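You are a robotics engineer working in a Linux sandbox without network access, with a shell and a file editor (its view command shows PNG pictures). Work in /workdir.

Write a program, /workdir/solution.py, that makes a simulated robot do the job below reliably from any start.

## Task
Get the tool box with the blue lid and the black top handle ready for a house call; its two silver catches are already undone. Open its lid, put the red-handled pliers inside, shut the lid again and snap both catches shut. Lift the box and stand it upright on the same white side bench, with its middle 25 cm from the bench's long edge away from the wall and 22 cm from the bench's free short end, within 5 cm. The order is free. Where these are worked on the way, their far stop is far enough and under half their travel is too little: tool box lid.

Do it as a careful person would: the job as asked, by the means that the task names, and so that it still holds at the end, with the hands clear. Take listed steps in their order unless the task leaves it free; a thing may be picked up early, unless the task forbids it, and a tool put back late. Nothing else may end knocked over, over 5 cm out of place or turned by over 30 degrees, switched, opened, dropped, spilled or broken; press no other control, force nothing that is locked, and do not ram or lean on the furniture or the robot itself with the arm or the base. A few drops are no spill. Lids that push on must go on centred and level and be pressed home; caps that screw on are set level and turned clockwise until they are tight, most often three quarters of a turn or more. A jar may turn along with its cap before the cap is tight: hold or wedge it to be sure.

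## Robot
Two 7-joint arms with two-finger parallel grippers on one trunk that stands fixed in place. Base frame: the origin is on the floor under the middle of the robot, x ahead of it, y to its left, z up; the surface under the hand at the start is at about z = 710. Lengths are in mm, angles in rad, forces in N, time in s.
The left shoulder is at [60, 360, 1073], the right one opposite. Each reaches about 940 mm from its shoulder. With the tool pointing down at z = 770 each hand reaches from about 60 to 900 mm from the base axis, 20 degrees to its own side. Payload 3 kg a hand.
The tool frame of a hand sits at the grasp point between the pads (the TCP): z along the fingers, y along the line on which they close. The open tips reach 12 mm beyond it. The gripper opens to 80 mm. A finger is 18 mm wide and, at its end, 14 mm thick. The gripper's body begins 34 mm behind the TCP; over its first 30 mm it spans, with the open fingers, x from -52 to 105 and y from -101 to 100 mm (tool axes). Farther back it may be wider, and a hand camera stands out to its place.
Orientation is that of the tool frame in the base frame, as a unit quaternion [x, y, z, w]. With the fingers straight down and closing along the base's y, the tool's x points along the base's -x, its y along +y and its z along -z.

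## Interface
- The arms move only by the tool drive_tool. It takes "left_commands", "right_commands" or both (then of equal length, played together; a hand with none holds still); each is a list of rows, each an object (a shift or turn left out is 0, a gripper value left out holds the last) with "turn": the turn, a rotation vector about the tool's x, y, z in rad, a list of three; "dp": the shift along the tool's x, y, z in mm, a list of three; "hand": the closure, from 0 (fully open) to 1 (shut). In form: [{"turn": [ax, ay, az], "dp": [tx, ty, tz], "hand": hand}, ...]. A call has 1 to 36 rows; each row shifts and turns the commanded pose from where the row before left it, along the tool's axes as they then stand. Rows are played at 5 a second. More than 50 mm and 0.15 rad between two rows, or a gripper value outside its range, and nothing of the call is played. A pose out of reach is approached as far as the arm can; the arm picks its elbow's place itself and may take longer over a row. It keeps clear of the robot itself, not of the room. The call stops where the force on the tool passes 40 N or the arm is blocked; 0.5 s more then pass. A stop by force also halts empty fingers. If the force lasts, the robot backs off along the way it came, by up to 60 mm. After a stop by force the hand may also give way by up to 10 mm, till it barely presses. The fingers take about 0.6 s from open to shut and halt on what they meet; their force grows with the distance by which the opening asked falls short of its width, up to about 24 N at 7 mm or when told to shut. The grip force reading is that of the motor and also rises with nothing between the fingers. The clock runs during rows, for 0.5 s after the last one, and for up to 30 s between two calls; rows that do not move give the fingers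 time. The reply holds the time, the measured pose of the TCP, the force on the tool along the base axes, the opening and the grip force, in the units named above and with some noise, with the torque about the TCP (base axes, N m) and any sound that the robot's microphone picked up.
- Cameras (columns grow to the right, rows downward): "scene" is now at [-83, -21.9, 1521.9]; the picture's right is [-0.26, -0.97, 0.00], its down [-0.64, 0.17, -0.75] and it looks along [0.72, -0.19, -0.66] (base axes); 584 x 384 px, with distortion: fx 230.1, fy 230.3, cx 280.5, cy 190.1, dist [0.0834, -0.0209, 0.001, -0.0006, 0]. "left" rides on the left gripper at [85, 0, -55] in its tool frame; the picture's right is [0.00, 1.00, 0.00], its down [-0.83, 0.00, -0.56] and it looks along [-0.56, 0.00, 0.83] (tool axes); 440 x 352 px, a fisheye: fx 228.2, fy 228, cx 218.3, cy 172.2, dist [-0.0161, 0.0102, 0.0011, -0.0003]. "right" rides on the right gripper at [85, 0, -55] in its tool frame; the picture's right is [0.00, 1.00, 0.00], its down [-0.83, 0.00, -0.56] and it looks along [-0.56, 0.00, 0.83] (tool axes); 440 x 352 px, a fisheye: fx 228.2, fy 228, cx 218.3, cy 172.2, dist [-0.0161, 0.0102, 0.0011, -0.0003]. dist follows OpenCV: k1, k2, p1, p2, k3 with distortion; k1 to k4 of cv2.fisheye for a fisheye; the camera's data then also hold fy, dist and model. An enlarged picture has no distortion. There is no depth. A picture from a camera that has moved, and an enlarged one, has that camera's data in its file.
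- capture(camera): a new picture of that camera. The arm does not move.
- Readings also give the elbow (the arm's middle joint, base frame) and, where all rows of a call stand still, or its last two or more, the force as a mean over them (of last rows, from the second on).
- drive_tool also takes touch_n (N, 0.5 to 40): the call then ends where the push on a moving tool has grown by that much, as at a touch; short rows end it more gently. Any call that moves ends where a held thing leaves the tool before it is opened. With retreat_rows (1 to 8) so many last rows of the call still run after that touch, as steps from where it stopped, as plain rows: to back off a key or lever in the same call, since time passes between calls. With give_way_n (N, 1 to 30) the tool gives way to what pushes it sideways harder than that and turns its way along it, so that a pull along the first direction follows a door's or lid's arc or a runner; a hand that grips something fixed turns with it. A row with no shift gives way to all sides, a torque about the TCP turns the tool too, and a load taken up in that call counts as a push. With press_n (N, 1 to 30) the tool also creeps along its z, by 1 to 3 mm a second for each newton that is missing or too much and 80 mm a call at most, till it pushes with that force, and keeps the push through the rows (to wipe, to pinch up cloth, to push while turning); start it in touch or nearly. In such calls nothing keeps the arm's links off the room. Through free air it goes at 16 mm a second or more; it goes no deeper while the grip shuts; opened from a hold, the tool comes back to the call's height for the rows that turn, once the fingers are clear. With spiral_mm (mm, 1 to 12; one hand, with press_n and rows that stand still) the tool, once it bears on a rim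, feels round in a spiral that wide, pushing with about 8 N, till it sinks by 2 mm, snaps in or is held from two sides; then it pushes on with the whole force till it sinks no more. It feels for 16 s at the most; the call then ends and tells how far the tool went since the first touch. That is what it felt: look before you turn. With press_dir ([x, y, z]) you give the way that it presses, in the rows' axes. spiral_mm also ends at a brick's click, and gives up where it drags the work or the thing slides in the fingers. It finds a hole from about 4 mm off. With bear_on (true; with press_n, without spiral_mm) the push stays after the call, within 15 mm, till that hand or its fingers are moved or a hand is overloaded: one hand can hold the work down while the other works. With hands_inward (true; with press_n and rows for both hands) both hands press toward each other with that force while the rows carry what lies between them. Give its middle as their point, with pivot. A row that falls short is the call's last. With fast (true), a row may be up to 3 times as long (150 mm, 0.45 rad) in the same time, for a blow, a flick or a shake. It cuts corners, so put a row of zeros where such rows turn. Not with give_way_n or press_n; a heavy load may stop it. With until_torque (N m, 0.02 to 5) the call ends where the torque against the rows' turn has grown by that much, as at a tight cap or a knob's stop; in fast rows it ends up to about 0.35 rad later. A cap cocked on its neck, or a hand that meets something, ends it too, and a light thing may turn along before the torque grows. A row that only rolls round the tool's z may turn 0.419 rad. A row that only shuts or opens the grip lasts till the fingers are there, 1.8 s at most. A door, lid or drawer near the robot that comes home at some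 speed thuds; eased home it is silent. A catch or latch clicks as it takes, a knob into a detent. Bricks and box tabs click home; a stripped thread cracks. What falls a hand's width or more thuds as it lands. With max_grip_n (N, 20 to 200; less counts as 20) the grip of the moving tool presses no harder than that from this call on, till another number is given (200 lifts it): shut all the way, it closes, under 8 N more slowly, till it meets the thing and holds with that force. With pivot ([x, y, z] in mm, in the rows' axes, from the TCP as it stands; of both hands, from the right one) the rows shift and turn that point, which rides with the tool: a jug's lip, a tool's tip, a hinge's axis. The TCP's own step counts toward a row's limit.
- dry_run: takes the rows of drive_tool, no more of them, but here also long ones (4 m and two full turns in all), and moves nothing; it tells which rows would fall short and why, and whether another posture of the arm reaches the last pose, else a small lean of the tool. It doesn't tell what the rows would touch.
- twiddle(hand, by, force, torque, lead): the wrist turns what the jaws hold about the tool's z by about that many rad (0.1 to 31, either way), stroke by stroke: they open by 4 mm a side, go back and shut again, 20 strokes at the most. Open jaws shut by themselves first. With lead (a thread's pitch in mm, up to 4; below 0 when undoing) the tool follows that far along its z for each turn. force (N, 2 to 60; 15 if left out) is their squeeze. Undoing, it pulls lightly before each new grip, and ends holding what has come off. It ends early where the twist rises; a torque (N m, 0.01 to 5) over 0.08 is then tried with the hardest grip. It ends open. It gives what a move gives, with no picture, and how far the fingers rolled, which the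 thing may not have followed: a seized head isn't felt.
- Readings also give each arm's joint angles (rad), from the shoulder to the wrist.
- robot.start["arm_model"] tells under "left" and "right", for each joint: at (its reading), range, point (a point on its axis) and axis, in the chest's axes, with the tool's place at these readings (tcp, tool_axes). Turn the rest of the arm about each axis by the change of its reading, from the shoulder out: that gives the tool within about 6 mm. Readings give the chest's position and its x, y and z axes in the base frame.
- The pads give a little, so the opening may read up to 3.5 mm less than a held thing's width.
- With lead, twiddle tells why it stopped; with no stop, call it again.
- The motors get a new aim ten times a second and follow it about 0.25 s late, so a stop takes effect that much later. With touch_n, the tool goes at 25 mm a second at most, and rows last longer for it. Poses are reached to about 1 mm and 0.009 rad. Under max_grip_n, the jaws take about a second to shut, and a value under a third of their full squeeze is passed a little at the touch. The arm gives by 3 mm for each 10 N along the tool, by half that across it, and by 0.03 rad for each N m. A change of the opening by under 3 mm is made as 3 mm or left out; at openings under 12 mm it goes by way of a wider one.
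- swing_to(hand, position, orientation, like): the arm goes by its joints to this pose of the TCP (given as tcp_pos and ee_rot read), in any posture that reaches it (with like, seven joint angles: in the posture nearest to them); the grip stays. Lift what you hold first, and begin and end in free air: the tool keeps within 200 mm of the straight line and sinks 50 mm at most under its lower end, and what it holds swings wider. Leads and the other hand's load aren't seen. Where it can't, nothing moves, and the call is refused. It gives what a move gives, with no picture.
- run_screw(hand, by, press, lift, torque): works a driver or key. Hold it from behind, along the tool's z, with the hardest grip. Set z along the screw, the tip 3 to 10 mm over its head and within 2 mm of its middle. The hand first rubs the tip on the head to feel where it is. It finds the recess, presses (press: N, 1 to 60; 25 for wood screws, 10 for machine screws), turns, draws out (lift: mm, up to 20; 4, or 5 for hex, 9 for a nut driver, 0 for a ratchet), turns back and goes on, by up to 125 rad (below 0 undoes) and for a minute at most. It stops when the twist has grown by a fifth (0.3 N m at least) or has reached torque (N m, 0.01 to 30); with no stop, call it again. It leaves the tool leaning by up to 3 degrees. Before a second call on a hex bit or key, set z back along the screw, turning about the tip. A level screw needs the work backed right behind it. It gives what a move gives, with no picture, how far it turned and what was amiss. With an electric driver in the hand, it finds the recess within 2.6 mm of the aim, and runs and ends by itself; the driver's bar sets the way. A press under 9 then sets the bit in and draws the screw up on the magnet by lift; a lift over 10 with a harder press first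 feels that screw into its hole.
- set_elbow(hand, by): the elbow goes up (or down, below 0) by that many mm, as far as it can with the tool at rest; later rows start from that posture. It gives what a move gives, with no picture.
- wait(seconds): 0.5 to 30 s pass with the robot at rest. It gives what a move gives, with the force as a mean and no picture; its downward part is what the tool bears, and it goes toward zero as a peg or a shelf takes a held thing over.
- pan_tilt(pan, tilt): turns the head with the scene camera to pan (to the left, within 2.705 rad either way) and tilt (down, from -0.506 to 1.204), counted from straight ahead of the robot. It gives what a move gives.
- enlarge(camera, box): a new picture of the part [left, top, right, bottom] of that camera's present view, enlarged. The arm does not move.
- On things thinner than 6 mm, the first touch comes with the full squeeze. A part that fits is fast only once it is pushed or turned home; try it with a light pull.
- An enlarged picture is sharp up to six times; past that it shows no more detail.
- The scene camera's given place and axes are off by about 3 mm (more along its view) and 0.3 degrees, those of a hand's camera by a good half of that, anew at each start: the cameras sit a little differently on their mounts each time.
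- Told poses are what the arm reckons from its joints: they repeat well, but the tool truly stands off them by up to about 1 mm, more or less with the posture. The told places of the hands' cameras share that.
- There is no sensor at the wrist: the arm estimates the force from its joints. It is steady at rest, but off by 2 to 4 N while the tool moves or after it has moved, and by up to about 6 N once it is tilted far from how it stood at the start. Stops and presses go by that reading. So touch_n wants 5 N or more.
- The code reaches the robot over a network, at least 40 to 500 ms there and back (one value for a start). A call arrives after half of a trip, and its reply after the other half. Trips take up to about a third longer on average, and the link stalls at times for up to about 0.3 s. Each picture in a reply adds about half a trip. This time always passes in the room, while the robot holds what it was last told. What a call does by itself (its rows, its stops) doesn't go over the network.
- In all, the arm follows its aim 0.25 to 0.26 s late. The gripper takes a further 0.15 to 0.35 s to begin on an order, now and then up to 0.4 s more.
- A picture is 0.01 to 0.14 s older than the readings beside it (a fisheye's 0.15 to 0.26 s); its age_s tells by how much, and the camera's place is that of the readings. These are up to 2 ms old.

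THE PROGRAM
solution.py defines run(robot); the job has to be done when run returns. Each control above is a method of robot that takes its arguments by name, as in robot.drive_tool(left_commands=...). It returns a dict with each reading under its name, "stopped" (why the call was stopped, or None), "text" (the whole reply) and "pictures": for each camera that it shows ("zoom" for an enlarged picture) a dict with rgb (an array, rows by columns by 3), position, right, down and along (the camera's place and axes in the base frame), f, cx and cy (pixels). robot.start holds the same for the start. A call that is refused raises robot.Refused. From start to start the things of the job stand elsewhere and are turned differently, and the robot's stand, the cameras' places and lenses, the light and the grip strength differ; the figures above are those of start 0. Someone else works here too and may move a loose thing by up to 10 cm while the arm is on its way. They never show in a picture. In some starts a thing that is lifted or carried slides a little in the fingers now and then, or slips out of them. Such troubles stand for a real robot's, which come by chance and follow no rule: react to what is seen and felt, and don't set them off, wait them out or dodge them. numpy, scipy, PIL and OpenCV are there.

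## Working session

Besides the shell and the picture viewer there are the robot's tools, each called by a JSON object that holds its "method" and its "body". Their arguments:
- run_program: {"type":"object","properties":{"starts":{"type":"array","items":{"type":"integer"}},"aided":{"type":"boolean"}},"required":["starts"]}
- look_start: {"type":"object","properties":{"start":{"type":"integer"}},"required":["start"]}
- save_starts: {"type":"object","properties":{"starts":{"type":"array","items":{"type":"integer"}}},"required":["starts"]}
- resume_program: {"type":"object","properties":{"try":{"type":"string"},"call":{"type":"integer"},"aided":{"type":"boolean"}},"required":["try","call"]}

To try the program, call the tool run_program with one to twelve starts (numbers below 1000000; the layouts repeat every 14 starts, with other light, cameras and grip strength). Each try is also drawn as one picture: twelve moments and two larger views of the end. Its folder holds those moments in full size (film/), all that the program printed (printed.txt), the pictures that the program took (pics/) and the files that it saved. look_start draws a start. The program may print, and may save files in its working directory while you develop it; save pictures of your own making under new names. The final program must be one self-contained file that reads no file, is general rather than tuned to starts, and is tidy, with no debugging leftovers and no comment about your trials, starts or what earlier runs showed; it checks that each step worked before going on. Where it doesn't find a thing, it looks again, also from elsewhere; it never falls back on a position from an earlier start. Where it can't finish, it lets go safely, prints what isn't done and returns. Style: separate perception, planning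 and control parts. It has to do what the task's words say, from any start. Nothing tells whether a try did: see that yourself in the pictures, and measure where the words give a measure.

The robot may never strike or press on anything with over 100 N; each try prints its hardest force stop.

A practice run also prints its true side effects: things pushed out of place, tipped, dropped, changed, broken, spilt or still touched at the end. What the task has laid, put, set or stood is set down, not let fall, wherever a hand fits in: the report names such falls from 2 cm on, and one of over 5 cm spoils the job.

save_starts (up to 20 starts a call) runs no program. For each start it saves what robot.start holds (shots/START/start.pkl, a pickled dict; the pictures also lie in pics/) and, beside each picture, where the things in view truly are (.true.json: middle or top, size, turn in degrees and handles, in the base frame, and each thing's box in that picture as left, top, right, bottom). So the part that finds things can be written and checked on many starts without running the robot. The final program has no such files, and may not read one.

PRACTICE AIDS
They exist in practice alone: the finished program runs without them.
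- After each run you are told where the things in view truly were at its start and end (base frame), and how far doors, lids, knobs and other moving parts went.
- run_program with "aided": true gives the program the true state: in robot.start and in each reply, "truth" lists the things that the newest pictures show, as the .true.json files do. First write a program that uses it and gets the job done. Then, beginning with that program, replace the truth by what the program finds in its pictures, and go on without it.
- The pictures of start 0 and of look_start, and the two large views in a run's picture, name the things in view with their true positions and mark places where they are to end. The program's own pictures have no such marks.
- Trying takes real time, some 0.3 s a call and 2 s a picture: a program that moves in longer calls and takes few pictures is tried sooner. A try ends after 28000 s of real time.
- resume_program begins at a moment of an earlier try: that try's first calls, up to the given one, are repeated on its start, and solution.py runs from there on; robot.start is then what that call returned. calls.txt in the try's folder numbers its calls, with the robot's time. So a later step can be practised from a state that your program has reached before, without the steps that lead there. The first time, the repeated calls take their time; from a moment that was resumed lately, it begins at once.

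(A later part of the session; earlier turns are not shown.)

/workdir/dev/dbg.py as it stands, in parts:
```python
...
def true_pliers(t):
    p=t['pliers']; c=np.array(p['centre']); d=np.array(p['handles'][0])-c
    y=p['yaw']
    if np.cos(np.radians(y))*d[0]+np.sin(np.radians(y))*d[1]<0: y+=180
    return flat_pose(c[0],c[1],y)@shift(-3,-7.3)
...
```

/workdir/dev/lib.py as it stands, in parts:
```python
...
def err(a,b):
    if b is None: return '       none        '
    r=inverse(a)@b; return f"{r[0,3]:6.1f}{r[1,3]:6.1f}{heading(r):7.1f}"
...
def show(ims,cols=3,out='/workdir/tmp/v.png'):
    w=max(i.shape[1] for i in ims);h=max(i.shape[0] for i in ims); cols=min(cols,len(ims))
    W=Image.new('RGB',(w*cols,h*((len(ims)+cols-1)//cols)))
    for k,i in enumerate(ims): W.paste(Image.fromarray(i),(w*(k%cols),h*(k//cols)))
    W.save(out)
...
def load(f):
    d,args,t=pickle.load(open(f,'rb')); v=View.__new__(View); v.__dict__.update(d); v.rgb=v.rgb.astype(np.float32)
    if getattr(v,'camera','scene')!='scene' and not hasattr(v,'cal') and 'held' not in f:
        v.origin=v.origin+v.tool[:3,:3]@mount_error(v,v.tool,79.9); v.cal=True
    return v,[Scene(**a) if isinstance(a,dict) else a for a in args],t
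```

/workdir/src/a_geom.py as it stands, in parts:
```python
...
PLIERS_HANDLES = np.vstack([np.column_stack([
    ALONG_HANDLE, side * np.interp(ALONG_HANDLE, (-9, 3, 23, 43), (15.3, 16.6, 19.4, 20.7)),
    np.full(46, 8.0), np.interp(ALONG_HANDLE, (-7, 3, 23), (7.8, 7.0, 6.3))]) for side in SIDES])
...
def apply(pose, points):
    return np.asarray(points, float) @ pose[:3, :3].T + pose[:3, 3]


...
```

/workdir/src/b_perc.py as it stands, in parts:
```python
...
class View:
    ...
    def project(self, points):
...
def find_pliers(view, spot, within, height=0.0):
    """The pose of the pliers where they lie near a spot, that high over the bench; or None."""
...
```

```bash
cd /workdir; cat src/c_plan.py src/c_ways.py
```

```text
# ------------------------------------------------------------------------------------------------
# Planning: the arms and the room
# ------------------------------------------------------------------------------------------------
class Arm:
    """Kinematics and bulk of one arm. All methods take many postures at once."""

    def __init__(self, model, chest):
        self.rest = np.array(model["at"])
        self.low, self.high = np.array(model["range"]).T
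        self.points = np.array(model["point"]) + chest
        self.axes = np.array(model["axis"])
        self.axes /= np.linalg.norm(self.axes, axis=1, keepdims=True)
        self.skew = np.array([np.cross(np.eye(3), axis) for axis in self.axes])
        self.tool = shift(*np.array(model["tcp"]) + chest)
        self.tool[:3, :3] = Rotation.from_matrix(np.array(model["tool_axes"]).T).as_matrix()

    def forward(self, q):
        """The tool's pose, and a point and the axis of each joint."""
        change = (np.atleast_2d(q) - self.rest)[..., None, None]
        spins = np.eye(3) + np.sin(change) * self.skew + (1 - np.cos(change)) * (self.skew @ self.skew)
        count = len(spins)
        link = np.tile(np.eye(4), (count, 1, 1))
        points, axes = np.empty((count, 7, 3)), np.empty((count, 7, 3))
        for i in range(7):
            points[:, i] = link[:, :3, :3] @ self.points[i] + link[:, :3, 3]
            axes[:, i] = link[:, :3, :3] @ self.axes[i]
            link[:, :3, :3] = link[:, :3, :3] @ spins[:, i]
            link[:, :3, 3] = points[:, i] - link[:, :3, :3] @ self.points[i]
        return link @ self.tool, points, axes

    def solve(self, q, pose, rounds):
        """Moves postures to a pose by the least joint motion, as the robot does; tells which arrive."""
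        lever = 200.0
        for _ in range(rounds + 1):
            tool, points, axes = self.forward(q)
            spin = Rotation.from_matrix(pose[:3, :3] @ tool[:, :3, :3].transpose(0, 2, 1)).as_rotvec()
            error = np.hstack([pose[:3, 3] - tool[:, :3, 3], lever * spin])
            arrived = np.linalg.norm(error, axis=1) < 1.5
            if arrived.all():
                break
            columns = np.dstack([np.cross(axes, tool[:, None, :3, 3] - points), lever * axes])
            normal = columns.transpose(0, 2, 1) @ columns + 20 * np.eye(6)
            step = (columns @ np.linalg.solve(normal, error[..., None]))[..., 0]
            step *= np.minimum(1, 0.4 / (np.abs(step).max(axis=1, keepdims=True) + 1e-9))
            q = np.clip(q + step, self.low, self.high)
        return q, arrived

    def slack(self, q):
        """How far, in rad, postures are from a joint's stop and from a straight or folded elbow."""
        stops = np.minimum(q - self.low, self.high - q).min(axis=-1)
        return np.minimum(stops, np.minimum(q[..., 3] - 0.6, 2.95 - q[..., 3]))

    def spheres(self, q):
        """Centres and radii of spheres that cover the arm and the hand's body, without the fingers."""
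        tool, points, axes = self.forward(q)
        shoulder, bend, elbow, wrist, flange = (points[:, i] for i in (1, 2, 3, 5, 6))
        back = -tool[:, :3, 2]
        forearm = axes[:, 4] * np.sign(np.sum(axes[:, 4] * (wrist - elbow), axis=1))[:, None]
        top = flange + 107 * back
        across = -np.sign(self.points[0, 1]) * axes[:, 5]
        parts = [(shoulder, 125), ((shoulder + bend) / 2, 75), (0.2 * shoulder + 0.8 * bend, 70),
                 (elbow + 50 * axes[:, 3], 65), (elbow - 50 * axes[:, 3], 65),
                 (wrist - 300 * forearm, 68), (wrist - 220 * forearm, 62),
                 (wrist - 140 * forearm + 60 * across, 52), (wrist - 70 * forearm + 82 * across, 42),
                 (wrist + 75 * across, 56), (wrist, 56),
                 (top + 45 * back, 52), (top - 20 * back, 52), (flange + 30 * back, 56)]
        links = np.stack([centre for centre, _ in parts], axis=1)
        hand = HAND_SPHERES[:, :3] @ tool[:, :3, :3].transpose(0, 2, 1) + tool[:, None, :3, 3]
        radii = np.r_[[radius for _, radius in parts], HAND_SPHERES[:, 3]]
        return np.concatenate([links, hand], axis=1), radii


# The hand's body and its camera in the tool's frame: x, y, z, radius.
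HAND_SPHERES = np.array(
    [(0, y, -57, 24) for y in (-78, -52, -26, 0, 26, 52, 78)]
    + [(0, y, -80, 30) for y in (-72, -36, 0, 36, 72)]
    + [(x, y, -46, 12) for x in (-12, 12) for y in (-89, 89)]
    + [(-34, 0, -62, 18), (48, 0, -72, 18)]
    + [(88, y, z, 17) for y in (-8, 8) for z in (-51, -72)], float)
UPPER_ARM_SPHERES = 9                       # those that may lie near the arm's own base


def gap_to_blocks(points, blocks):
    """The signed distance from points to the nearest block."""
    nearest = np.full(points.shape[:-1], np.inf)
    for pose, half in blocks:
        outside = np.abs((points - pose[:3, 3]) @ pose[:3, :3]) - half
        gap = np.linalg.norm(np.maximum(outside, 0), axis=-1) + np.minimum(outside.max(axis=-1), 0)
        nearest = np.minimum(nearest, gap)
    return nearest


def room_blocks(scene):
    """The bench, the wall, the space over the clutter, and the robot's trunk."""
    far = 2500
    return [block(scene.bench, (0, 0, -BENCH_Z), (far, BENCH_DEPTH, 0)),
            block(scene.bench, (-far, BENCH_DEPTH, -BENCH_Z), (far, far, far)),
            block(scene.bench, (scene.free_length, -far, -BENCH_Z), (far, far, far)),
            block(np.eye(4), (-200, -480, 0), (170, 480, 745)),
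            block(np.eye(4), (-250, -110, 0), (-10, 110, 1620))]


def box_blocks(scene):
    """The tool box; with its lid open it is hollow."""
    blocks = [part for _, part in box_parts(scene)]
    if scene.lid < 75:
        return blocks
    x, y = HALF_DEPTH, HALF_LENGTH
    for side in SIDES:
        blocks += [block(scene.box, (side * x, -y, 0), (side * (x - 3), y, RIM_Z)),
                   block(scene.box, (-x, side * y, 0), (x, side * (y - 3), RIM_Z))]
    return blocks[1:]


@dataclass
class Plan:
    """A way for one tool, with the postures that the arm takes along it."""
    hand: str
    option: object
    postures: np.ndarray
    cost: float


class Planner:
    """Finds postures and ways that keep the arms within reach and clear of everything."""

    def __init__(self, start):
        chest = np.array(start["chest position"])
        self.arms = {hand: Arm(start["arm_model"][hand], chest) for hand in HANDS}
        self.random = np.random.default_rng(0)
        self.parked = {}
        for hand, arm in self.arms.items():
            place = arm.points[0] + (270, 90 * np.sign(arm.points[0, 1]), 130)
            q = self.postures_at(hand, shift(*place) @ turn("y", 180))
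            self.parked[hand] = q[np.abs(q - NEUTRAL_POSTURE).sum(axis=1).argmin()]

    def gaps(self, hand, q, scene, other):
        """For each posture, the least gap to the room and the robot, and that to the box."""
        arm = self.arms[hand]
        centres, radii = arm.spheres(q)
        room = gap_to_blocks(centres[:, 1:], room_blocks(scene)) - radii[1:]
        column = block(shift(*arm.points[0]), (-80, -80, -340), (80, 80, 70))
        own = gap_to_blocks(centres[:, UPPER_ARM_SPHERES:], [column]) - radii[UPPER_ARM_SPHERES:]
        links = len(radii) - len(HAND_SPHERES) - 1
        room[:, links:] += 15
        wide = np.minimum(room.min(axis=1), own.min(axis=1) - 20)
        if other is not None:
            others, other_radii = self.arms[other_hand(hand)].spheres(other)
            between = np.linalg.norm(centres[:, :, None] - others[0], axis=-1) - radii[:, None] - other_radii
            wide = np.minimum(wide, between.min(axis=(1, 2)) - 20)
        if scene.load is not None:
            tool = arm.forward(q)[0] @ scene.load
            load = PLIERS_BULK[:, :3] @ tool[:, :3, :3].transpose(0, 2, 1) + tool[:, None, :3, 3]
            centres, radii = np.concatenate([centres, load], axis=1), np.r_[radii, PLIERS_BULK[:, 3]]
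        near = gap_to_blocks(centres, box_blocks(scene) + room_blocks(scene)[1:3]) - radii
        return np.minimum(wide, near[:, :links + 1].min(axis=1) + 10), near.min(axis=1)

    def postures_at(self, hand, pose):
        """Distinct postures that reach a pose, the elbow at various heights."""
        arm = self.arms[hand]
        x, y = pose[:2, 3] - arm.points[0, :2]
        aim = np.arctan2(y, x) * arm.axes[0, 2]
        seeds = np.array([(aim + swivel, 0.5, -swivel, 1.8, forearm, 0.9, roll) for swivel, forearm, roll
                          in itertools.product((-1.2, -0.6, 0, 0.6, 1.2), (-1.6, 0, 1.6), (-2.6, -0.8, 1.0))])
        q, arrived = arm.solve(seeds, pose, 25)
        q = q[arrived]
        return q[np.unique(np.round(q / 0.25), axis=0, return_index=True)[1]]

    def follow(self, hand, way, other, starts=None, option=None):
        """The best plan along a way of (pose, scene) pairs, or None."""
        arm = self.arms[hand]
        q = self.postures_at(hand, way[0][0]) if starts is None else np.atleast_2d(starts)
        trail, least = np.empty((len(q), 0, 7)), np.full((len(q), 3), np.inf)
        for (before, _), (after, scene) in zip(way[:1] + way, way):
            if not len(q):
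                return None
            good, first = np.ones(len(q), bool), trail.shape[1]
            for pose in densify([before, after], 35, 0.15)[1:]:
                moved, arrived = arm.solve(q, pose, 4)
                good &= arrived & (np.abs(moved - q).max(axis=1) < 0.5)
                q = moved
                trail = np.concatenate([trail, q[:, None]], axis=1)
            part = trail[:, first:].reshape(-1, 7)
            margins = np.column_stack([arm.slack(part), *self.gaps(hand, part, scene, other)])
            least = np.minimum(least, margins.reshape(len(q), -1, 3).min(axis=1))
            good &= (least > (0.06, 12, 2)).all(axis=1)
            q, trail, least = q[good], trail[good], least[good]
        if not len(q):
            return None
        wanting = np.maximum(0, 1 - least / (0.45, 70, 15))
        elbow_drop = np.maximum(0, arm.points[0, 2] + 150 - arm.forward(trail[:, 0])[1][:, 3, 2])
        cost = (wanting ** 2 @ (4, 3, 3) + elbow_drop / 400
                + 0.1 * np.abs(trail[:, 0] - NEUTRAL_POSTURE).sum(axis=1))
        best = np.argmin(cost)
        return Plan(hand, option, trail[best], cost[best])

    def choose(self, make_way, scene, options):
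        """The best plan for either hand, while the other is parked; early options are preferred."""
        best = None
        for rank, option in enumerate(options):
            if best and best.cost < EASY_COST + RANK_COST * rank:
                break
            way = make_way(scene, option)
            for hand in HANDS:
                plan = self.follow(hand, way, self.parked[other_hand(hand)], option=option)
                if plan:
                    plan.cost += RANK_COST * rank
                    best = plan if not best or plan.cost < best.cost else best
        return best

    def is_clear(self, hand, a, b, scene, other, margin):
        """Whether the straight swing between two postures keeps clear, fingers included."""
        arm = self.arms[hand]
        q = np.linspace(a, b, 2 + int(np.abs(b - a).max() / 0.04))
        wide, near = self.gaps(hand, q, scene, other)
        tool = arm.forward(q)[0]
        tips = np.array([(0, -45, 0), (0, 45, 0)]) @ tool[:, :3, :3].transpose(0, 2, 1) + tool[:, None, :3, 3]
        fingers = gap_to_blocks(tips, room_blocks(scene) + box_blocks(scene)).min(axis=1) - 15
        gap = np.minimum(wide, np.minimum(near, fingers))
        return gap.min() >= min(margin, gap[0] - 1, gap[-1] - 1)

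    def swing(self, hand, a, b, scene, other):
        """Postures to swing through on the way from a to b, or None."""
        arm = self.arms[hand]
        for margin in (45, 25):
            if self.is_clear(hand, a, b, scene, other, margin):
                return [b]
            for spread in np.linspace(0.2, 1.0, 150):
                middle = a + (b - a) * self.random.uniform(0.2, 0.8, 7) + self.random.normal(0, spread / 2, 7)
                if (arm.slack(middle) > 0.1
                        and min(gap[0] for gap in self.gaps(hand, middle, scene, other)) > margin + 30
                        and self.is_clear(hand, a, middle, scene, other, margin)
                        and self.is_clear(hand, middle, b, scene, other, margin)):
                    return [middle, b]
        return None


NEUTRAL_POSTURE = np.array([0.2, 0.2, 0.0, 1.9, 0.0, 1.0, -0.4])
EASY_COST, HARD_COST, RANK_COST = 0.5, 4.0, 0.03


def other_hand(hand):
    return HANDS[hand == HANDS[0]]



# ------------------------------------------------------------------------------------------------
# Planning: the tool's ways
#
# A way is a list of (pose, scene): the place to look from, the grasp, the poses with the jaws shut,
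# and the place to draw back to. Each kind has a list of options for the planner to choose from.
# ------------------------------------------------------------------------------------------------
def facing(pitch):
    """The tool pointing at the box's front and down by pitch, with the jaws level, camera below."""
    return turn("y", 90 - pitch) @ turn("x", 180)


def pinch(box, point, pitch, roll, corner=-1):
    """A pinch on a point of the box with one corner of the pads, about which the part can turn."""
    return box @ shift(*point) @ facing(pitch) @ shift(-6 * corner, 0, 3 - TIP) @ turn("z", roll)


def with_ends(held, look_from, draw_back):
    """The way that comes to the first of the poses along the tool, and leaves the last one so."""
    (first, before), (last, after) = held[0], held[-1]
    return [(first @ shift(z=-look_from), replace(before, load=None)), *held,
            (last @ shift(z=-draw_back), replace(after, load=None))]


def spaced(begin, end, step):
    return np.linspace(begin, end, 1 + max(1, int(np.ceil(abs(end - begin) / step))))


# ---- The lid, held by the two ends of its tab
LID_OPTIONS = [(pitches, roll, look_from) for look_from in (150, 90) for roll in (0, 180)
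               for pitches in ((55, 80), (45, 65), (25, 60), (45, 45), (25, 45), (25, 30))]
LID_STAYS, LID_ENOUGH = 90.0, 104.0


def lid_room(scene):
    """How far the lid can open before it meets the wall, the clutter or its stop."""
    for angle in np.arange(LID_OPEN, 0, -1):
        points = np.vstack([corners(part) for _, part in box_parts(replace(scene, lid=angle))[1:5]])
        if (apply(inverse(scene.bench), points)[:, :2] < (scene.free_length, BENCH_DEPTH)).all():
            return angle
    return 0.0


def with_lid_open(scene):
    """The scene once the box is drawn forward as far as its lid needs, and the lid is open."""
    if scene.lid > LID_STAYS:
        return scene
    for pull in range(0, 150, 5):
        moved = replace(scene, box=scene.box @ shift(pull))
        if lid_room(moved) >= LID_ENOUGH:
            return replace(moved, lid=lid_room(moved))
    raise Failed("there is no room for the lid to open")


def lid_way(scenes, option):
    (shut, wide), roll, look_from = option
    held = [(pinch(scene.box, apply(lid_pose(scene.lid), TAB - (1, 0, 0)),
                   shut + (wide - shut) * scene.lid / LID_OPEN, roll, -1 if shut > 30 else 1), scene)
            for scene in scenes]
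    return with_ends(held, look_from, 70)


def opening_way(scene, option):
    end = with_lid_open(scene)
    pulled = [replace(scene, box=scene.box @ shift(pull)) for pull in np.arange(0, distance(scene.box, end.box) - 1, 15)]
    return lid_way(pulled + [replace(end, lid=angle) for angle in spaced(0, end.lid - 1, 8)], option)


def shutting_way(scene, option):
    return lid_way([replace(scene, lid=angle) for angle in spaced(scene.lid, 0, 8)], option)


# ---- The catches: swung up by their sides, then squeezed home against the lid's top
SWING_OPTIONS = [(pitch, roll, look_from) for look_from in (130, 80) for roll in (0, 180) for pitch in (50, 40, 62)]
SQUEEZE_OPTIONS = [(pitch, swivel, roll) for swivel in (0, -20, 20, -35, 35) for pitch in (35, 42)
                   for roll in (90, -90)]
CATCH_UP = 5.0                              # where a catch begins to resist


def swing_way(side, scene, option):
    pitch, roll, look_from = option
    held = [(pinch(scene.box, apply(catch_pose(side, angle), (7.5, 0, 40)), pitch, roll),
             scene.with_catch(side, angle)) for angle in spaced(scene.catch(side), CATCH_UP, 10)]
    return with_ends(held, look_from, 70)


def squeeze_way(side, scene, option):
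    """One finger under the catch's thumb piece and one on the lid, so that the box feels no push."""
    pitch, swivel, roll = option
    on_lid = np.array([111.5 - 0.62 * pitch, side * CATCH_PIVOT[1], LID_Z])
    thumb = apply(catch_pose(side, CATCH_UP), (22, 0, 40))
    across = np.array([-np.sin(np.radians(pitch)), 0, np.cos(np.radians(pitch))])
    middle = on_lid - across * ((on_lid - thumb) @ across / 2 - 1)
    pose = scene.box @ shift(*middle) @ facing(pitch) @ turn("x", swivel) @ turn("z", roll) @ shift(z=-TIP)
    return with_ends([(pose, scene)], 100, 70)


# ---- The pliers, held across their handles, where they balance
def pliers_grip(along, roll, lean=0):
    """The tool's pose on the pliers; with a roll of 180 the camera is over their head."""
    return shift(along, 0, TIP + 3 + abs(lean) / 12) @ turn("y", lean) @ turn("x", 180) @ turn("z", roll)


def pliers_way(scene, target, grip, height, detours=()):
    """Takes the pliers to a target, through the detours, so high over the bench."""
    loaded = replace(scene, load=inverse(grip))
    high = [flat_pose(*pose[:2, 3], heading(pose)) @ shift(z=height) for pose in (scene.pliers, *detours, target)]
    held = [(scene.pliers @ grip, scene)] + [(pose @ grip, loaded) for pose in (*high, target)]
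    held[1] = (held[1][0], scene)
    return with_ends(held, 125, max(height, 125))


STOW_OPTIONS = [(aside, about, detour) for detour in ("none", "early", "late") for aside in (0, -35, 35, -70, 70)
                for about in (0, 180)]


def stowed_pose(scene, aside, about):
    """The pliers lie across the box, for only so does the hand fit in."""
    return scene.box @ shift(0, aside, FLOOR_Z) @ turn("z", about)


def stow_way(scene, option):
    aside, about, detour = option
    target = stowed_pose(scene, aside, about)
    x, y, _ = apply(inverse(scene.box), scene.pliers[:3, 3])
    clear_of_lid = apply(scene.box, (max(x / 2, 70), y, 0))
    turned = {"none": [], "early": [target], "late": [scene.pliers]}[detour]
    return pliers_way(scene, target, pliers_grip(24, 180), RIM_Z + 25,
                      [flat_pose(*clear_of_lid[:2], heading(pose)) for pose in turned])


def handy_places(scene):
    """Poses for the pliers on the open part of the bench with room for the hand, the nearest first."""
    places = []
    for x, y, angle in itertools.product((110, 200, 290), (100, 180, 260), (0, 45, -45, 90, -90, 135, -135, 180)):
        place = flat_pose(*apply(scene.bench, (x, y, 0))[:2], heading(scene.pliers) + angle)
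        hand = apply(place @ pliers_grip(24, 180), HAND_SPHERES[:, :3])
        if ((gap_to_blocks(hand, box_blocks(scene)) - HAND_SPHERES[:, 3]).min() > 25
                and apply(inverse(scene.bench), apply(place, PLIERS_BULK[:, :3]))[:, :2].min() > 30):
            places.append((distance(place, scene.pliers) + 2 * abs(angle), len(places), place))
    return [place for *_, place in sorted(places)]


def shift_way(scene, option):
    target, lean, along, roll = option
    return pliers_way(scene, target, pliers_grip(along, roll, lean), 18)


def shift_options(planner, scene):
    """Options for shift_way that leave the pliers where they can be stowed once the lid is open."""
    later = with_lid_open(scene)
    plans = ((place, planner.choose(stow_way, replace(later, pliers=place), STOW_OPTIONS[:10]))
             for place in handy_places(later))
    for place in itertools.islice((place for place, plan in plans if plan and plan.cost < HARD_COST), 6):
        yield from itertools.product([place], (0, -25, 25), (24, 38), (180, 0))


# ---- Looking down with a hand's camera
LOOK_OPTIONS = [(lean, angle) for lean in (34, 15) for angle in range(0, 360, 60)]


def looking_way(point, scene, option):
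    lean, angle = option
    camera = flat_pose(*point[:2], angle) @ turn("x", 180) @ turn("y", lean - 34) @ shift(z=-420)
    return [(camera @ turn("y", 34) @ shift(-85, 0, 55), scene)]


# ---- The box, carried by its handle
CARRY_OPTIONS = [(squared, tilt, roll) for tilt in (0, 12, -12, 25, -25) for squared in (True, False)
                 for roll in (90, -90)]
CARRY_HEIGHT = 35.0
PLIERS_SHARE = 0.2                          # of the packed box's weight


def goal_pose(scene, squared):
    angle = heading(inverse(scene.bench) @ scene.box)
    return scene.bench @ shift(*GOAL) @ turn("z", 90 * round(angle / 90) if squared else angle)


def carry_way(aside, scene, option):
    """aside tells where the pliers lie in the box, so that the handle is taken over the balance."""
    squared, tilt, roll = option
    grip = shift(0, PLIERS_SHARE * aside, BAR_Z - 3) @ turn("x", 180 + tilt) @ turn("z", roll)
    goal = goal_pose(scene, squared)
    boxes = densify([scene.box, raised(scene.box, CARRY_HEIGHT)], 20, 0.1)[:-1]
    boxes += densify([raised(scene.box, CARRY_HEIGHT), raised(goal, CARRY_HEIGHT)], 25, 0.1) + [goal]
    return with_ends([(box @ grip, replace(scene, box=box)) for box in boxes], 110, 90)
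```

```bash
cd /workdir; cat src/d_ctrl.py src/e_job.py; cat dev/dbg.py dev/hook.py dev/truth.py dev/lib.py dev/mont.py
```

```text
# ------------------------------------------------------------------------------------------------
# Control
# ------------------------------------------------------------------------------------------------
class Control:
    """Moves the robot and keeps its latest readings and the poses that it was told to hold."""

    def __init__(self, robot, planner):
        self.robot, self.planner = robot, planner
        self.reply = dict(robot.start)
        self.aim = {hand: self.tool(hand) for hand in HANDS}
        self.clicks = 0

    def call(self, name, **arguments):
        try:
            reply = getattr(self.robot, name)(**arguments)
        except self.robot.Refused as refusal:
            raise Failed(f"{name} was refused: {refusal}")
        self.reply.update(reply)
        self.clicks += reply["text"].count("click")
        return reply

    def tool(self, hand):
        pose = shift(*self.reply[hand + "_tcp_pos"])
        pose[:3, :3] = Rotation.from_quat(self.reply[hand + "_ee_rot"]).as_matrix()
        return pose

    def joints(self, hand):
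        return np.array(self.reply[hand + "_joint angles"])

    def gap(self, hand):
        return self.reply[hand + "_finger_gap"]

    def picture(self, camera, frame=None):
        if frame:
            return self.call("enlarge", camera=camera, box=frame)["pictures"]["zoom"]
        self.call("wait", seconds=0.5)
        return self.call("capture", camera=camera)["pictures"][camera]

    def turn_head(self, pan, tilt):
        self.call("pan_tilt", pan=float(pan), tilt=float(tilt))

    def grip(self, hand, gap):
        rows = [{"hand": float(np.clip(1 - gap / FULL_GAP, 0, 1))}, {}, {}]
        self.call("drive_tool", **{hand + "_commands": rows})
        return self.gap(hand)

    def move(self, hand, poses, speed, **options):
        """Drives the tool through poses, at mm/s. Tells whether it got to the end."""
        dense = densify([self.aim[hand]] + list(poses), speed / 5, min(0.1, speed / 500))
        for first in range(0, len(dense) - 1, 36):
            part = dense[first:first + 37]
            rows = [{"dp": (inverse(a) @ b)[:3, 3].tolist(), "turn": rotation_between(a, b).tolist()}
                    for a, b in zip(part, part[1:])]
            reply = self.call("drive_tool", **{hand + "_commands": rows}, **options)
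            if reply["stopped"] or "out of reach" in reply["text"]:
                self.aim[hand] = self.tool(hand)
                return False
            self.aim[hand] = part[-1]
        return True

    def swing(self, hand, posture, scene):
        """Takes the arm through free air into a posture."""
        arm = self.planner.arms[hand]
        if np.abs(posture - self.joints(hand)).max() < 0.03:
            return
        stops = self.planner.swing(hand, self.joints(hand), posture, scene, self.joints(other_hand(hand)))
        if stops is None:
            raise Failed(f"there is no free way for the {hand} arm")
        for stop in stops:
            begin = self.joints(hand)
            count = int(np.ceil(np.abs((stop - begin) * (1, 1, 1, 1, 0.6, 0.6, 0.4)).max() / 0.7))
            for q in np.linspace(begin, stop, count + 1)[1:]:
                pose = arm.forward(q)[0][0]
                reply = self.call("swing_to", hand=hand, position=pose[:3, 3].tolist(), like=q.tolist(),
                                  orientation=Rotation.from_matrix(pose[:3, :3]).as_quat().tolist())
                self.aim[hand] = self.tool(hand) if reply["stopped"] else pose
                if reply["stopped"]:
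                    raise Failed(f"the {hand} arm was stopped: {reply['stopped']}")

    def park(self, hand, scene):
        self.swing(hand, self.planner.parked[hand], scene)


# ------------------------------------------------------------------------------------------------
# The job
# ------------------------------------------------------------------------------------------------
SPEED, FEELING_SPEED, GENTLE_SPEED = 65.0, 25.0, 10.0
ATTEMPTS = 6


def poses_of(way):
    return [pose for pose, _ in way]


class Job:
    """The steps of the job, each of which checks its result, and what they have got done."""

    def __init__(self, robot):
        self.planner = Planner(robot.start)
        self.control = Control(robot, self.planner)
        self.eyes = Eyes(self.control, robot.start)
        self.scene = NOWHERE
        self.stowed = self.placed = False
        self.aside = 0.0                    # where the pliers lie along the box
        self.latched = set()

    def steps_left(self):
        steps = [(self.scene is NOWHERE, "find the tool box", self.survey),
                 (not self.stowed and self.scene.lid < LID_STAYS, "open the lid", self.open_lid),
                 (not self.stowed, "put the pliers in", self.stow_pliers),
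                 (not self.stowed or self.scene.lid > 0, "shut the lid", self.shut_lid),
                 (-1 not in self.latched, "snap the left catch", partial(self.latch, -1)),
                 (1 not in self.latched, "snap the right catch", partial(self.latch, 1)),
                 (not self.placed, "carry the box to its place", self.carry)]
        return [(name, step) for due, name, step in steps if due]

    # ---- Moves that all steps share
    def park(self):
        for hand in sorted(HANDS, key=lambda hand: -self.control.tool(hand)[2, 3]):
            self.control.park(hand, self.scene)

    def go_to(self, plan):
        if plan is None:
            raise Failed("neither arm can get there")
        self.control.park(other_hand(plan.hand), self.scene)
        self.control.swing(plan.hand, plan.postures[0], self.scene)
        return plan.hand

    def can_follow(self, hand, way):
        way = [(self.control.tool(hand), way[0][1]), *way]
        return self.planner.follow(hand, way, self.control.joints(other_hand(hand)), self.control.joints(hand))

    def reach(self, make_way, options, look):
        """Brings a hand to where a way begins. Gives it, the way as seen from there, and its option."""
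        for _ in range(3):
            plan = self.planner.choose(make_way, self.scene, options)
            hand = self.go_to(plan)
            self.scene = look(hand, self.scene)
            way = make_way(self.scene, plan.option)
            if distance(self.control.tool(hand), way[0][0]) < 25 and self.can_follow(hand, way):
                return hand, way, plan.option
        raise Failed("the hand found no way from where it looked")

    def follow(self, hand, poses, speed=SPEED, **options):
        if not self.control.move(hand, poses, speed, **options):
            raise Failed(self.control.reply["stopped"] or "a pose was out of reach")

    @contextmanager
    def holding(self, hand, way, widths):
        """Grasps where the way says, and lets go afterwards; if it fails, where the thing was taken."""
        grasp = way[1][0]
        try:
            self.follow(hand, [way[0][0], grasp @ shift(z=-45)])
            self.follow(hand, [grasp], FEELING_SPEED, touch_n=10)
            if not widths[0] < self.control.grip(hand, 0) < widths[1]:
                raise Failed("the jaws missed their hold")
            yield
        except Failed:
            if 5 < self.control.gap(hand) < FULL_GAP - 3:
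                self.put_back(hand, way)
            raise
        finally:
            self.control.grip(hand, FULL_GAP)
            back = self.control.aim[hand] @ inverse(way[-2][0]) @ way[-1][0]
            self.control.move(hand, [back], SPEED)

    def put_back(self, hand, way):
        poses = densify(poses_of(way[1:-1]), 10, 0.1)
        passed = np.argmin([distance(pose, self.control.tool(hand)) for pose in poses])
        self.control.move(hand, poses[passed::-1], FEELING_SPEED, touch_n=20)

    def recover(self):
        """Clears the view and finds the box again."""
        self.scene = replace(self.scene, load=None) if self.scene is not NOWHERE else NOWHERE
        self.park()
        if self.scene is not NOWHERE:
            self.scene = replace(self.eyes.box_from_head(self.scene), pliers=None)

    # ---- The steps
    def survey(self):
        self.park()
        self.scene = self.eyes.survey()

    def find_pliers(self):
        """Looks from the head, and then from above: into the open box and over the bench."""
        pliers = self.eyes.pliers_from_head(self.scene)
        points = [self.scene.box[:3, 3]] + [apply(self.scene.bench, (250, y, 0)) for y in (200, 550)]
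        for point in points if pliers is None else []:
            plan = self.planner.choose(partial(looking_way, point), self.scene, LOOK_OPTIONS)
            if plan is None:
                continue
            view = self.eyes.view(self.go_to(plan))
            if self.scene.lid > LID_STAYS and pliers_in_box(view, self.scene):
                self.stowed = True
                return
            pliers = find_pliers(view, point, 400)
            if pliers is not None:
                break
        if pliers is None:
            raise Failed("the pliers were not found")
        self.scene = replace(self.scene, pliers=pliers)

    def make_pliers_handy(self):
        """Finds the pliers, and lays them elsewhere if they can't be stowed from where they lie."""
        if self.scene.pliers is None:
            self.find_pliers()
        if self.stowed:
            return
        plan = self.planner.choose(stow_way, with_lid_open(self.scene), STOW_OPTIONS)
        if plan and plan.cost < HARD_COST:
            return
        options = list(shift_options(self.planner, self.scene))
        hand, way, (place, *_) = self.reach(shift_way, options, self.eyes.pliers_from_hand)
        with self.holding(hand, way, PLIERS_GAPS):
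            self.follow(hand, poses_of(way[2:-2]))
            self.control.move(hand, [way[-2][0]], GENTLE_SPEED, touch_n=6)
        self.scene = self.eyes.pliers_from_hand(hand, replace(self.scene, pliers=place))

    def open_lid(self):
        self.make_pliers_handy()
        hand, way, _ = self.reach(opening_way, LID_OPTIONS, self.eyes.box_from_hand)
        with self.holding(hand, way, (TAB_WIDTH - 5, TAB_WIDTH + 4)):
            self.follow(hand, poses_of(way[2:-1]))
            self.scene = way[-1][1]
        self.scene = self.eyes.box_from_hand(hand, self.scene)

    def stow_pliers(self):
        self.make_pliers_handy()
        if self.stowed:
            return
        hand, way, (self.aside, about, _) = self.reach(stow_way, STOW_OPTIONS, self.eyes.pliers_from_hand)
        with self.holding(hand, way, PLIERS_GAPS):
            self.follow(hand, [way[2][0]])
            load = find_held_pliers(self.eyes.view(hand), self.control.tool(hand), way[3][1].load)
            self.follow(hand, poses_of(way[3:-2]))
            view = self.eyes.view(hand)
            self.scene = fit_box(view, self.scene) or self.scene
            load = find_held_pliers(view, self.control.tool(hand), way[3][1].load)
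            down = stowed_pose(self.scene, self.aside, about) @ inverse(way[3][1].load)
            self.follow(hand, [raised(down, distance(way[-3][0], way[-2][0]))])
            self.follow(hand, [raised(down, 20)], FEELING_SPEED, touch_n=8)
            self.control.move(hand, [raised(down, -2)], GENTLE_SPEED, touch_n=6)
        self.stowed = pliers_in_box(self.eyes.view(hand), self.scene)
        if not self.stowed:
            raise Failed("the pliers are not seen in the box")

    def shut_lid(self):
        hand, way, _ = self.reach(shutting_way, LID_OPTIONS, self.eyes.box_from_hand)
        with self.holding(hand, way, (TAB_WIDTH - 5, TAB_WIDTH + 4)):
            self.follow(hand, poses_of(way[2:-2]))
            self.control.move(hand, [way[-2][0]], GENTLE_SPEED * 2, touch_n=10)
            self.scene = way[-1][1]
        self.scene = self.eyes.box_from_hand(hand, self.scene)

    def latch(self, side):
        look = partial(self.eyes.catch_from_hand, side)
        clicks = self.control.clicks
        if self.scene.catch(side) > 3 * CATCH_UP:
            hand, way, _ = self.reach(partial(swing_way, side), SWING_OPTIONS, look)
            with self.holding(hand, way, (CATCH_WIDTH - 5, CATCH_WIDTH + 4)):
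                self.follow(hand, poses_of(way[2:-1]), 40)
                self.scene = way[-1][1]
        hand, way, _ = self.reach(partial(squeeze_way, side), SQUEEZE_OPTIONS, look)
        with self.holding(hand, way, (45, 65)):
            pass
        self.scene = look(hand, self.scene)
        if self.control.clicks == clicks:
            raise Failed("the catch did not snap")
        self.latched.add(side)

    def carry(self):
        hand, way, _ = self.reach(partial(carry_way, self.aside), CARRY_OPTIONS, self.eyes.box_from_hand)
        with self.holding(hand, way, (BAR_WIDTH - 5, BAR_WIDTH + 4)):
            self.follow(hand, poses_of(way[2:-2]))
            self.control.move(hand, [raised(way[-2][0], -3)], GENTLE_SPEED, touch_n=20)
            self.scene = way[-1][1]
        self.recover()
        self.placed = distance(self.scene.box, goal_pose(self.scene, False)) < 25
        if not self.placed:
            raise Failed("the box is not in its place")


PLIERS_GAPS = (PLIERS_WIDTH - 7, PLIERS_WIDTH + 4)


def run(robot):
    job, failures = Job(robot), Counter()
    while steps := job.steps_left():
        name, step = steps[0]
        if failures[name] == ATTEMPTS:
            print("Not done:", ", ".join(name for name, _ in steps))
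            return
        try:
            step()
        except Failed as failure:
            print(f"Could not {name}: {failure}")
            failures[name] += 1
            with suppress(Failed):
                job.recover()
    print("The tool box is packed, latched and in its place.")

# ---- dev only
import pickle, time
np.set_printoptions(precision=1, suppress=True, linewidth=170)
def true_things(reply): return {k['name']:k for k in reply.get('truth',[])}
def true_box(t):
    l=np.array(t['left tool box catch']['pivot']); r=np.array(t['right tool box catch']['pivot'])
    d=r-l; yaw=np.degrees(np.arctan2(d[1],d[0]))-90
    c=(l+r)/2
    return flat_pose(c[0],c[1],yaw)@shift(-106)
def state(c):
    t=true_things(c.reply); s=''
    for n,k in (('tool box lid','lid'),('left tool box catch','cL'),('right tool box catch','cR')):
        if n in t: s+=f" {k} {t[n]['now']}"
    for n in ('tool box',):
        if n in t: s+=f" box {t[n]['centre']} {t[n]['yaw']} {t[n]['tilt']}"
    return s
def say(c,h,tag='',frame=np.eye(4)):
    L=c.reply
    extra=[l for l in L['text'].split('\n') if not l.startswith(('left_','right_','chest','head','time_s','pictures')) and 'joints allow' not in l]
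    print(f"[{L['time_s']:.1f}] {h[0]} {tag} {(inverse(frame)@c.tool(h))[:3,3]} F {c.force(h)@frame[:3,:3]} gap {c.gap(h)}{state(c)} {extra or ''}")
BENCHES={0:(100,250),1:(-50,300),2:(50,250),3:(150,250),4:(50,250),5:(100,200),6:(100,250),7:(150,250),8:(100,250),9:(100,250),10:(100,250),11:(100,250),12:(50,250),13:(100,300)}
def true_bench(i):
    s,t=BENCHES[i%14]; return flat_pose((s+t)/2**.5,(s-t)/2**.5,-45)
class Exp:
    def __init__(s,robot,i,B=None):
        s.P=Planner(robot.start if 'arm_model' in robot.start else pickle.load(open('/workdir/shots/0/start.pkl','rb'))); s.c=Control(robot,s.P)
        s.sc=Scene(true_bench(i),504,true_box(true_things(robot.start)) if B is None else B)
    def plan(s,h,ways,other=None):
        pl=[s.P.follow(h,[(p,s.sc) for p in w],other,option=o) for o,w in ways]
        pl=[p for p in pl if p]
        return min(pl,key=lambda p:p.cost) if pl else None
    def begin(s,h,poses):
        pl=s.plan(h,[(0,poses)],s.c.joints(other_hand(h))); s.c.swing(h,pl.postures[0],s.sc)
    def park(s,h): s.begin(h,[shift(330,450 if h=='left' else -450,1200)@turn('y',180)])
def true_pliers(t):
    p=t['pliers']; c=np.array(p['centre']); d=np.array(p['handles'][0])-c
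    y=p['yaw']
    if np.cos(np.radians(y))*d[0]+np.sin(np.radians(y))*d[1]<0: y+=180
    return flat_pose(c[0],c[1],y)@shift(-3,-7.3)
def which(robot):
    import json
    b=true_things(robot.start)['tool box']['centre']
    d=[np.hypot(*(np.array([k for k in json.load(open(f'/workdir/shots/{i}/pics/000_scene.true.json'))['things'] if k['name']=='tool box'][0]['centre'])-b)[:2]) for i in range(14)]
    return int(np.argmin(d))

# ---- dev hook: logs estimates against the truth, saves views
import os
_LOG={'n':0,'truth':{},'i':None}
def _err(a,b):
    if b is None: return 'none'
    r=inverse(a)@b; return f"{r[0,3]:.1f},{r[1,3]:.1f},{heading(r):.1f}deg"
_call=Control.call
def call(self,name,**k):
    r=_call(self,name,**k); _LOG['truth'].update(true_things(r)); _LOG['c']=self
    extra=[l for l in r['text'].split('\n') if l.startswith(('stopped','heard')) or 'out of reach' in l]
    if extra: print(f"  [{r['time_s']:.0f}] {name}", [e[:110] for e in extra],{h[0]:r[h+'_finger_gap'] for h in HANDS})
    return r
Control.call=call
_view=Eyes.view
def view(self,camera,frame=None):
    v=_view(self,camera,frame); _LOG['n']+=1; v.n=_LOG['n']; v.camera=camera; v.cal=True; v.tool=self.control.tool(camera) if camera in HANDS else None
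    return v
Eyes.view=view
def _save(kind,v,*args):
    d=dict(v.__dict__); d['rgb']=v.rgb.astype(np.float16)
    pickle.dump((d,[a.__dict__ if isinstance(a,Scene) else a for a in args],dict(_LOG['truth'])),open(f'{v.n:02d}_{kind}.pkl','wb'))
def _tb():
    t=_LOG['truth']; return true_box(t) if 'left tool box catch' in t and 'right tool box catch' in t else None
_fit_box=fit_box
def fit_box(v,sc,*a):
    r=_fit_box(v,sc,*a); _save('box',v,sc); t=_LOG['truth']; B=_tb()
    print(f" #{v.n} {v.camera} box {fit_box.last[1]:.2f} dz {fit_box.last[0][2]:.1f}",'FAIL' if not r else f"lid {r.lid:.1f}",'' if B is None else f"prior {_err(B,sc.box)} fit {_err(B,r.box if r else None)} true lid {t.get('tool box lid',{}).get('now')}")
    return r
_fit_catch=fit_catch
def fit_catch(v,sc,side):
    r=_fit_catch(v,sc,side); _save('catch',v,sc,side); t=_LOG['truth'].get(('left','right')[side>0]+' tool box catch',{})
    print(f" #{v.n} catch {side} {r and round(r,1)} true {t.get('now')}"); return r
_find_pliers=find_pliers
def find_pliers(v,*a):
    find_pliers.last=None; r=_find_pliers(v,*a); _save('pliers',v,*a); t=_LOG['truth']
    print(f" #{v.n} {v.camera} pliers {find_pliers.last}",_err(true_pliers(t),r) if 'pliers' in t else r is not None); return r
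_find_held=find_held_pliers
def find_held_pliers(v,tool,load):
    find_held_pliers.last=None; r=_find_held(v,tool,load); _save('held',v,tool,load); t=_LOG['truth'].get('pliers',{})
    d=None if r is None else inverse(load)@r
    print(f" #{v.n} held {find_held_pliers.last}",None if d is None else (d[:3,3],np.degrees(rotation_between(np.eye(4),d))),'true tilt',t.get('tilt')); return r
_choose=Planner.choose
_goto=Job.go_to
def go_to(self,plan):
    if plan: print(f"[{self.control.reply['time_s']:.0f}] plan {plan.hand} {plan.cost:.1f}",[o for o in plan.option if not isinstance(o,np.ndarray)])
    return _goto(self,plan)
Job.go_to=go_to
_grip=Control.grip
def grip(self,h,g):
    r=_grip(self,h,g)
    if g==0: print(f"  gap {r} gf {self.reply[h+'_gripper_force']}")
    return r
Control.grip=grip

# ---- dev: estimates replaced by the truth
_fb=fit_box
def fit_box(v,sc,*a):
    r=_fb(v,sc,*a); t=_LOG['truth']; B=_tb()
    seen={k['name'] for k in _LOG['c'].reply.get('truth',[])}
    if not {'left tool box catch','right tool box catch'}<=seen:
        _LOG['c'].call('capture',camera='scene'); B=_tb()
    lid=t['tool box lid']['now']
    return replace(sc,box=B,lid=lid if lid>1 else 0)
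_fc=fit_catch
def fit_catch(v,sc,side):
    _fc(v,sc,side); return _LOG['truth'][('left','right')[side>0]+' tool box catch']['now']
import json,pickle,sys,os,glob
_src=''.join(open('/workdir/'+f).read() for f in ['src/a_geom.py','src/b_perc.py','src/c_plan.py','src/c_ways.py','src/d_ctrl.py','src/e_job.py','dev/dbg.py'] if os.path.exists('/workdir/'+f))
exec(_src)
def start(i): return pickle.load(open(f'/workdir/shots/{i}/start.pkl','rb'))
def truths(i): return {k['name']:k for k in json.load(open(f'/workdir/shots/{i}/pics/000_scene.true.json'))['things']}
def true_scene(i):
    t=truths(i); return Scene(true_bench(i),504,true_box(t),pliers=true_pliers(t))
from PIL import Image
def err(a,b):
    if b is None: return '       none        '
    r=inverse(a)@b; return f"{r[0,3]:6.1f}{r[1,3]:6.1f}{heading(r):7.1f}"
def overlay(v,sc,colours=("blue","dark"),k=3,reach=4):
    im=cv2.resize(v.rgb.astype(np.uint8),None,fx=k,fy=k,interpolation=cv2.INTER_CUBIC)
    o,l,n,a,b=outline_samples(v,sc,colours); px=v.project(part_points(box_parts(sc),o,l))
    off,f=find_edges(v,px,n,a,b,reach)
    for p,q,ff,aa in zip(px,px+n*off[:,None],f,a):
        cv2.circle(im,tuple(np.round((p+.5)*k-.5).astype(int)),1,(255,255,0) if ff else (255,0,0),-1)
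        if ff: cv2.circle(im,tuple(np.round((q+.5)*k-.5).astype(int)),1,(0,255,0),-1)
    return im
def show(ims,cols=3,out='/workdir/tmp/v.png'):
    w=max(i.shape[1] for i in ims);h=max(i.shape[0] for i in ims); cols=min(cols,len(ims))
    W=Image.new('RGB',(w*cols,h*((len(ims)+cols-1)//cols)))
    for k,i in enumerate(ims): W.paste(Image.fromarray(i),(w*(k%cols),h*(k//cols)))
    W.save(out)
def why(P,hand,way):
    arm=P.arms[hand]; q=P.postures_at(hand,way[0][0]); other=P.parked[other_hand(hand)]
    if not len(q): return 'no posture'
    for k,((a,_),(b,sc)) in enumerate(zip(way[:1]+way,way)):
        for pose in densify([a,b],35,.15)[1:]:
            m,arr=arm.solve(q,pose,4); good=arr&(np.abs(m-q).max(1)<.5)
            M=np.column_stack([arm.slack(m),*P.gaps(hand,m,sc,other)]); ok=good&(M>(0.06,12,2)).all(1)
            if not ok.any():
                j=np.argmax(good*1000+np.min(M/(0.06,12,2),axis=1))
                c,r=arm.spheres(m[j]); g=gap_to_blocks(c,box_blocks(sc))-r; w=gap_to_blocks(c,room_blocks(sc))-r
                return f'seg {k}/{len(way)} arrived {good[j]} M {M[j].round(2).tolist()} box sph {g.argmin()}:{g.min():.0f} room sph {w[0,1:].argmin()+1}:{w[0,1:].min():.0f} q {m[j]} at {apply(inverse(sc.box),pose[:3,3])}'
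            q=m[ok]
    return 'ok'

def load(f):
    d,args,t=pickle.load(open(f,'rb')); v=View.__new__(View); v.__dict__.update(d); v.rgb=v.rgb.astype(np.float32)
    if getattr(v,'camera','scene')!='scene' and not hasattr(v,'cal') and 'held' not in f:
        v.origin=v.origin+v.tool[:3,:3]@mount_error(v,v.tool,79.9); v.cal=True
    return v,[Scene(**a) if isinstance(a,dict) else a for a in args],t
import sys
from PIL import Image
def mont(files,out,cols=3,scale=1.0):
    ims=[Image.open(f).convert('RGB') for f in files]
    if scale!=1: ims=[i.resize((int(i.width*scale),int(i.height*scale)),Image.LANCZOS) for i in ims]
    w=max(i.width for i in ims);h=max(i.height for i in ims)
    cols=min(cols,len(ims))
    W=Image.new('RGB',(w*cols,h*((len(ims)+cols-1)//cols)))
    for k,i in enumerate(ims): W.paste(i,(w*(k%cols),h*(k//cols)))
    W.save(out)
if __name__=='__main__':
    mont(sys.argv[3:],'/workdir/tmp/v.png',int(sys.argv[1]),float(sys.argv[2]))
```

```bash
cd /workdir; ls runs; ls runs/023_start2/*.pkl; cat tmp/f2.py; ls runs/*/*_pliers.pkl | wc -l; ls runs/*/*_held.pkl
```

```text
002_start1
003_start0
004_start0
005_start0
006_start0
007_start2
008_start0
009_start0
010_start0
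011_start0
012_start0
013_start0
014_start0
015_start0
016_start0
017_start112
017_start14
017_start28
017_start42
017_start56
017_start70
017_start84
017_start98
018_start1
021_start1
022_start1
023_start2
024_start2
025_start2
026_start16
027_start16
028_start1
029_start1
029_start11
runs/023_start2/02_box.pkl
runs/023_start2/04_box.pkl
runs/023_start2/06_pliers.pkl
runs/023_start2/07_box.pkl
runs/023_start2/09_box.pkl
runs/023_start2/11_pliers.pkl
runs/023_start2/12_box.pkl
runs/023_start2/13_box.pkl
runs/023_start2/14_pliers.pkl
runs/023_start2/15_held.pkl
runs/023_start2/17_box.pkl
runs/023_start2/19_pliers.pkl
runs/023_start2/20_pliers.pkl
runs/023_start2/22_box.pkl
runs/023_start2/24_pliers.pkl
runs/023_start2/26_pliers.pkl
runs/023_start2/27_pliers.pkl
runs/023_start2/29_box.pkl
runs/023_start2/31_pliers.pkl
runs/023_start2/33_pliers.pkl
runs/023_start2/34_pliers.pkl
runs/023_start2/36_box.pkl
runs/023_start2/38_pliers.pkl
runs/023_start2/40_pliers.pkl
runs/023_start2/41_pliers.pkl
runs/023_start2/43_box.pkl
runs/023_start2/45_pliers.pkl
runs/023_start2/47_pliers.pkl
runs/023_start2/48_pliers.pkl
runs/023_start2/50_box.pkl
exec(open('/workdir/dev/lib.py').read())
ims=[]
for f in sys.argv[1:]:
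    v,a,t=load(f); r=redness(cv2.GaussianBlur(v.rgb,(0,0),.7))
    im=cv2.applyColorMap((r*500).clip(0,255).astype(np.uint8),cv2.COLORMAP_JET)[...,::-1].copy()
    im[np.abs(r-RED)<.006]=255
    ims.append(im); print(f,a, np.percentile(r[r>RED],[10,50,90]).round(2).tolist())
show(ims,3)
23
runs/023_start2/15_held.pkl
```

```bash
cd /workdir; cat > tmp/p1.py <<'E'
exec(open('/workdir/dev/lib.py').read())
import time
ims=[]
for f in sorted(glob.glob('runs/*/*_pliers.pkl')):
    v,a,t=load(f); t0=time.time(); find_pliers.last=None; r=find_pliers(v,*a)
    print(f,v.camera,find_pliers.last,err(true_pliers(t),r) if 'pliers' in t else r is not None, t.get('pliers',{}).get('tilt'), f"{time.time()-t0:.2f}")
    if any(k in f for k in sys.argv[1:]):
        im=cv2.resize(v.rgb.clip(0,255).astype(np.uint8),None,fx=1.5,fy=1.5,interpolation=cv2.INTER_CUBIC)
        for P,c in ((r,(0,255,0)),(true_pliers(t),(255,255,0))):
            if P is None: continue
            for p in v.project(apply(P,PLIERS_HANDLES[::3,:3])): cv2.circle(im,tuple(np.round((p+.5)*1.5-.5).astype(int)),1,c,-1)
        ims.append(im)
if ims: show(ims,2)
E
python3 tmp/p1.py 023_start2/19 023_start2/20 023_start2/27 023_start2/14
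```

```text
runs/022_start1/04_pliers.pkl scene [0.04, 0.05, 0.52, 0.97]   -1.8   2.5   -0.7 1 0.14
runs/022_start1/09_pliers.pkl scene [0.04, 0.07, 0.53, 0.96]   -1.8   2.4   -0.6 1 0.15
runs/022_start1/14_pliers.pkl scene [0.04, 0.07, 0.48, 0.97]   -1.8   2.4   -0.6 1 0.15
runs/022_start1/19_pliers.pkl scene [0.05, 0.07, 0.47, 0.97]   -1.8   2.4   -0.6 1 0.16
runs/022_start1/24_pliers.pkl scene [0.04, 0.07, 0.48, 0.97]   -1.8   2.4   -0.7 1 0.16
runs/022_start1/29_pliers.pkl scene [0.04, 0.07, 0.53, 0.96]   -1.8   2.5   -0.7 1 0.16
runs/023_start2/06_pliers.pkl scene [0.05, 0.06, 0.56, 0.93]    0.1   3.9    0.1 1 0.13
runs/023_start2/11_pliers.pkl scene [0.09, 0.18, 0.56, 0.92]   -0.2   3.9    0.0 1 0.12
runs/023_start2/14_pliers.pkl left [0.05, 0.07, 0.4, 0.85]    4.1  -0.6    1.5 1 0.14
runs/023_start2/19_pliers.pkl scene [0.06, 0.08, 0.44, 0.6]  -91.8 -66.9    2.2 179 0.16
runs/023_start2/20_pliers.pkl right [0.04, 0.05, 0.12, 0.7]   74.8  10.1  172.3 179 0.15
runs/023_start2/24_pliers.pkl scene [0.05, 0.07, 0.41, 0.45]        none         179 0.15
runs/023_start2/26_pliers.pkl scene [0.08, 0.09, 0.4, 0.62]  -81.7 -49.9    2.2 179 0.17
runs/023_start2/27_pliers.pkl left [0.03, 0.07, 0.08, 0.69]   -2.0   7.2    1.4 179 0.11
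runs/023_start2/31_pliers.pkl scene [0.08, 0.08, 0.42, 0.44]        none         179 0.16
runs/023_start2/33_pliers.pkl scene [0.08, 0.08, 0.39, 0.6]  -82.1 -50.5    2.4 179 0.16
runs/023_start2/34_pliers.pkl left [0.03, 0.03, 0.07, 0.69]   -2.1   6.9    1.5 179 0.12
runs/023_start2/38_pliers.pkl scene [0.05, 0.07, 0.41, 0.42]        none         179 0.16
runs/023_start2/40_pliers.pkl scene [0.06, 0.08, 0.44, 0.61]  -83.2 -51.7    2.5 179 0.17
runs/023_start2/41_pliers.pkl left [0.04, 0.06, 0.29, 0.7]   -2.0   6.9    1.0 179 0.12
runs/023_start2/45_pliers.pkl scene [0.08, 0.09, 0.41, 0.44]        none         179 0.16
runs/023_start2/47_pliers.pkl scene [0.08, 0.09, 0.37, 0.6]  -82.2 -51.0    2.4 179 0.17
runs/023_start2/48_pliers.pkl left [0.04, 0.06, 0.09, 0.69]   -2.1   6.9    1.4 179 0.11
```

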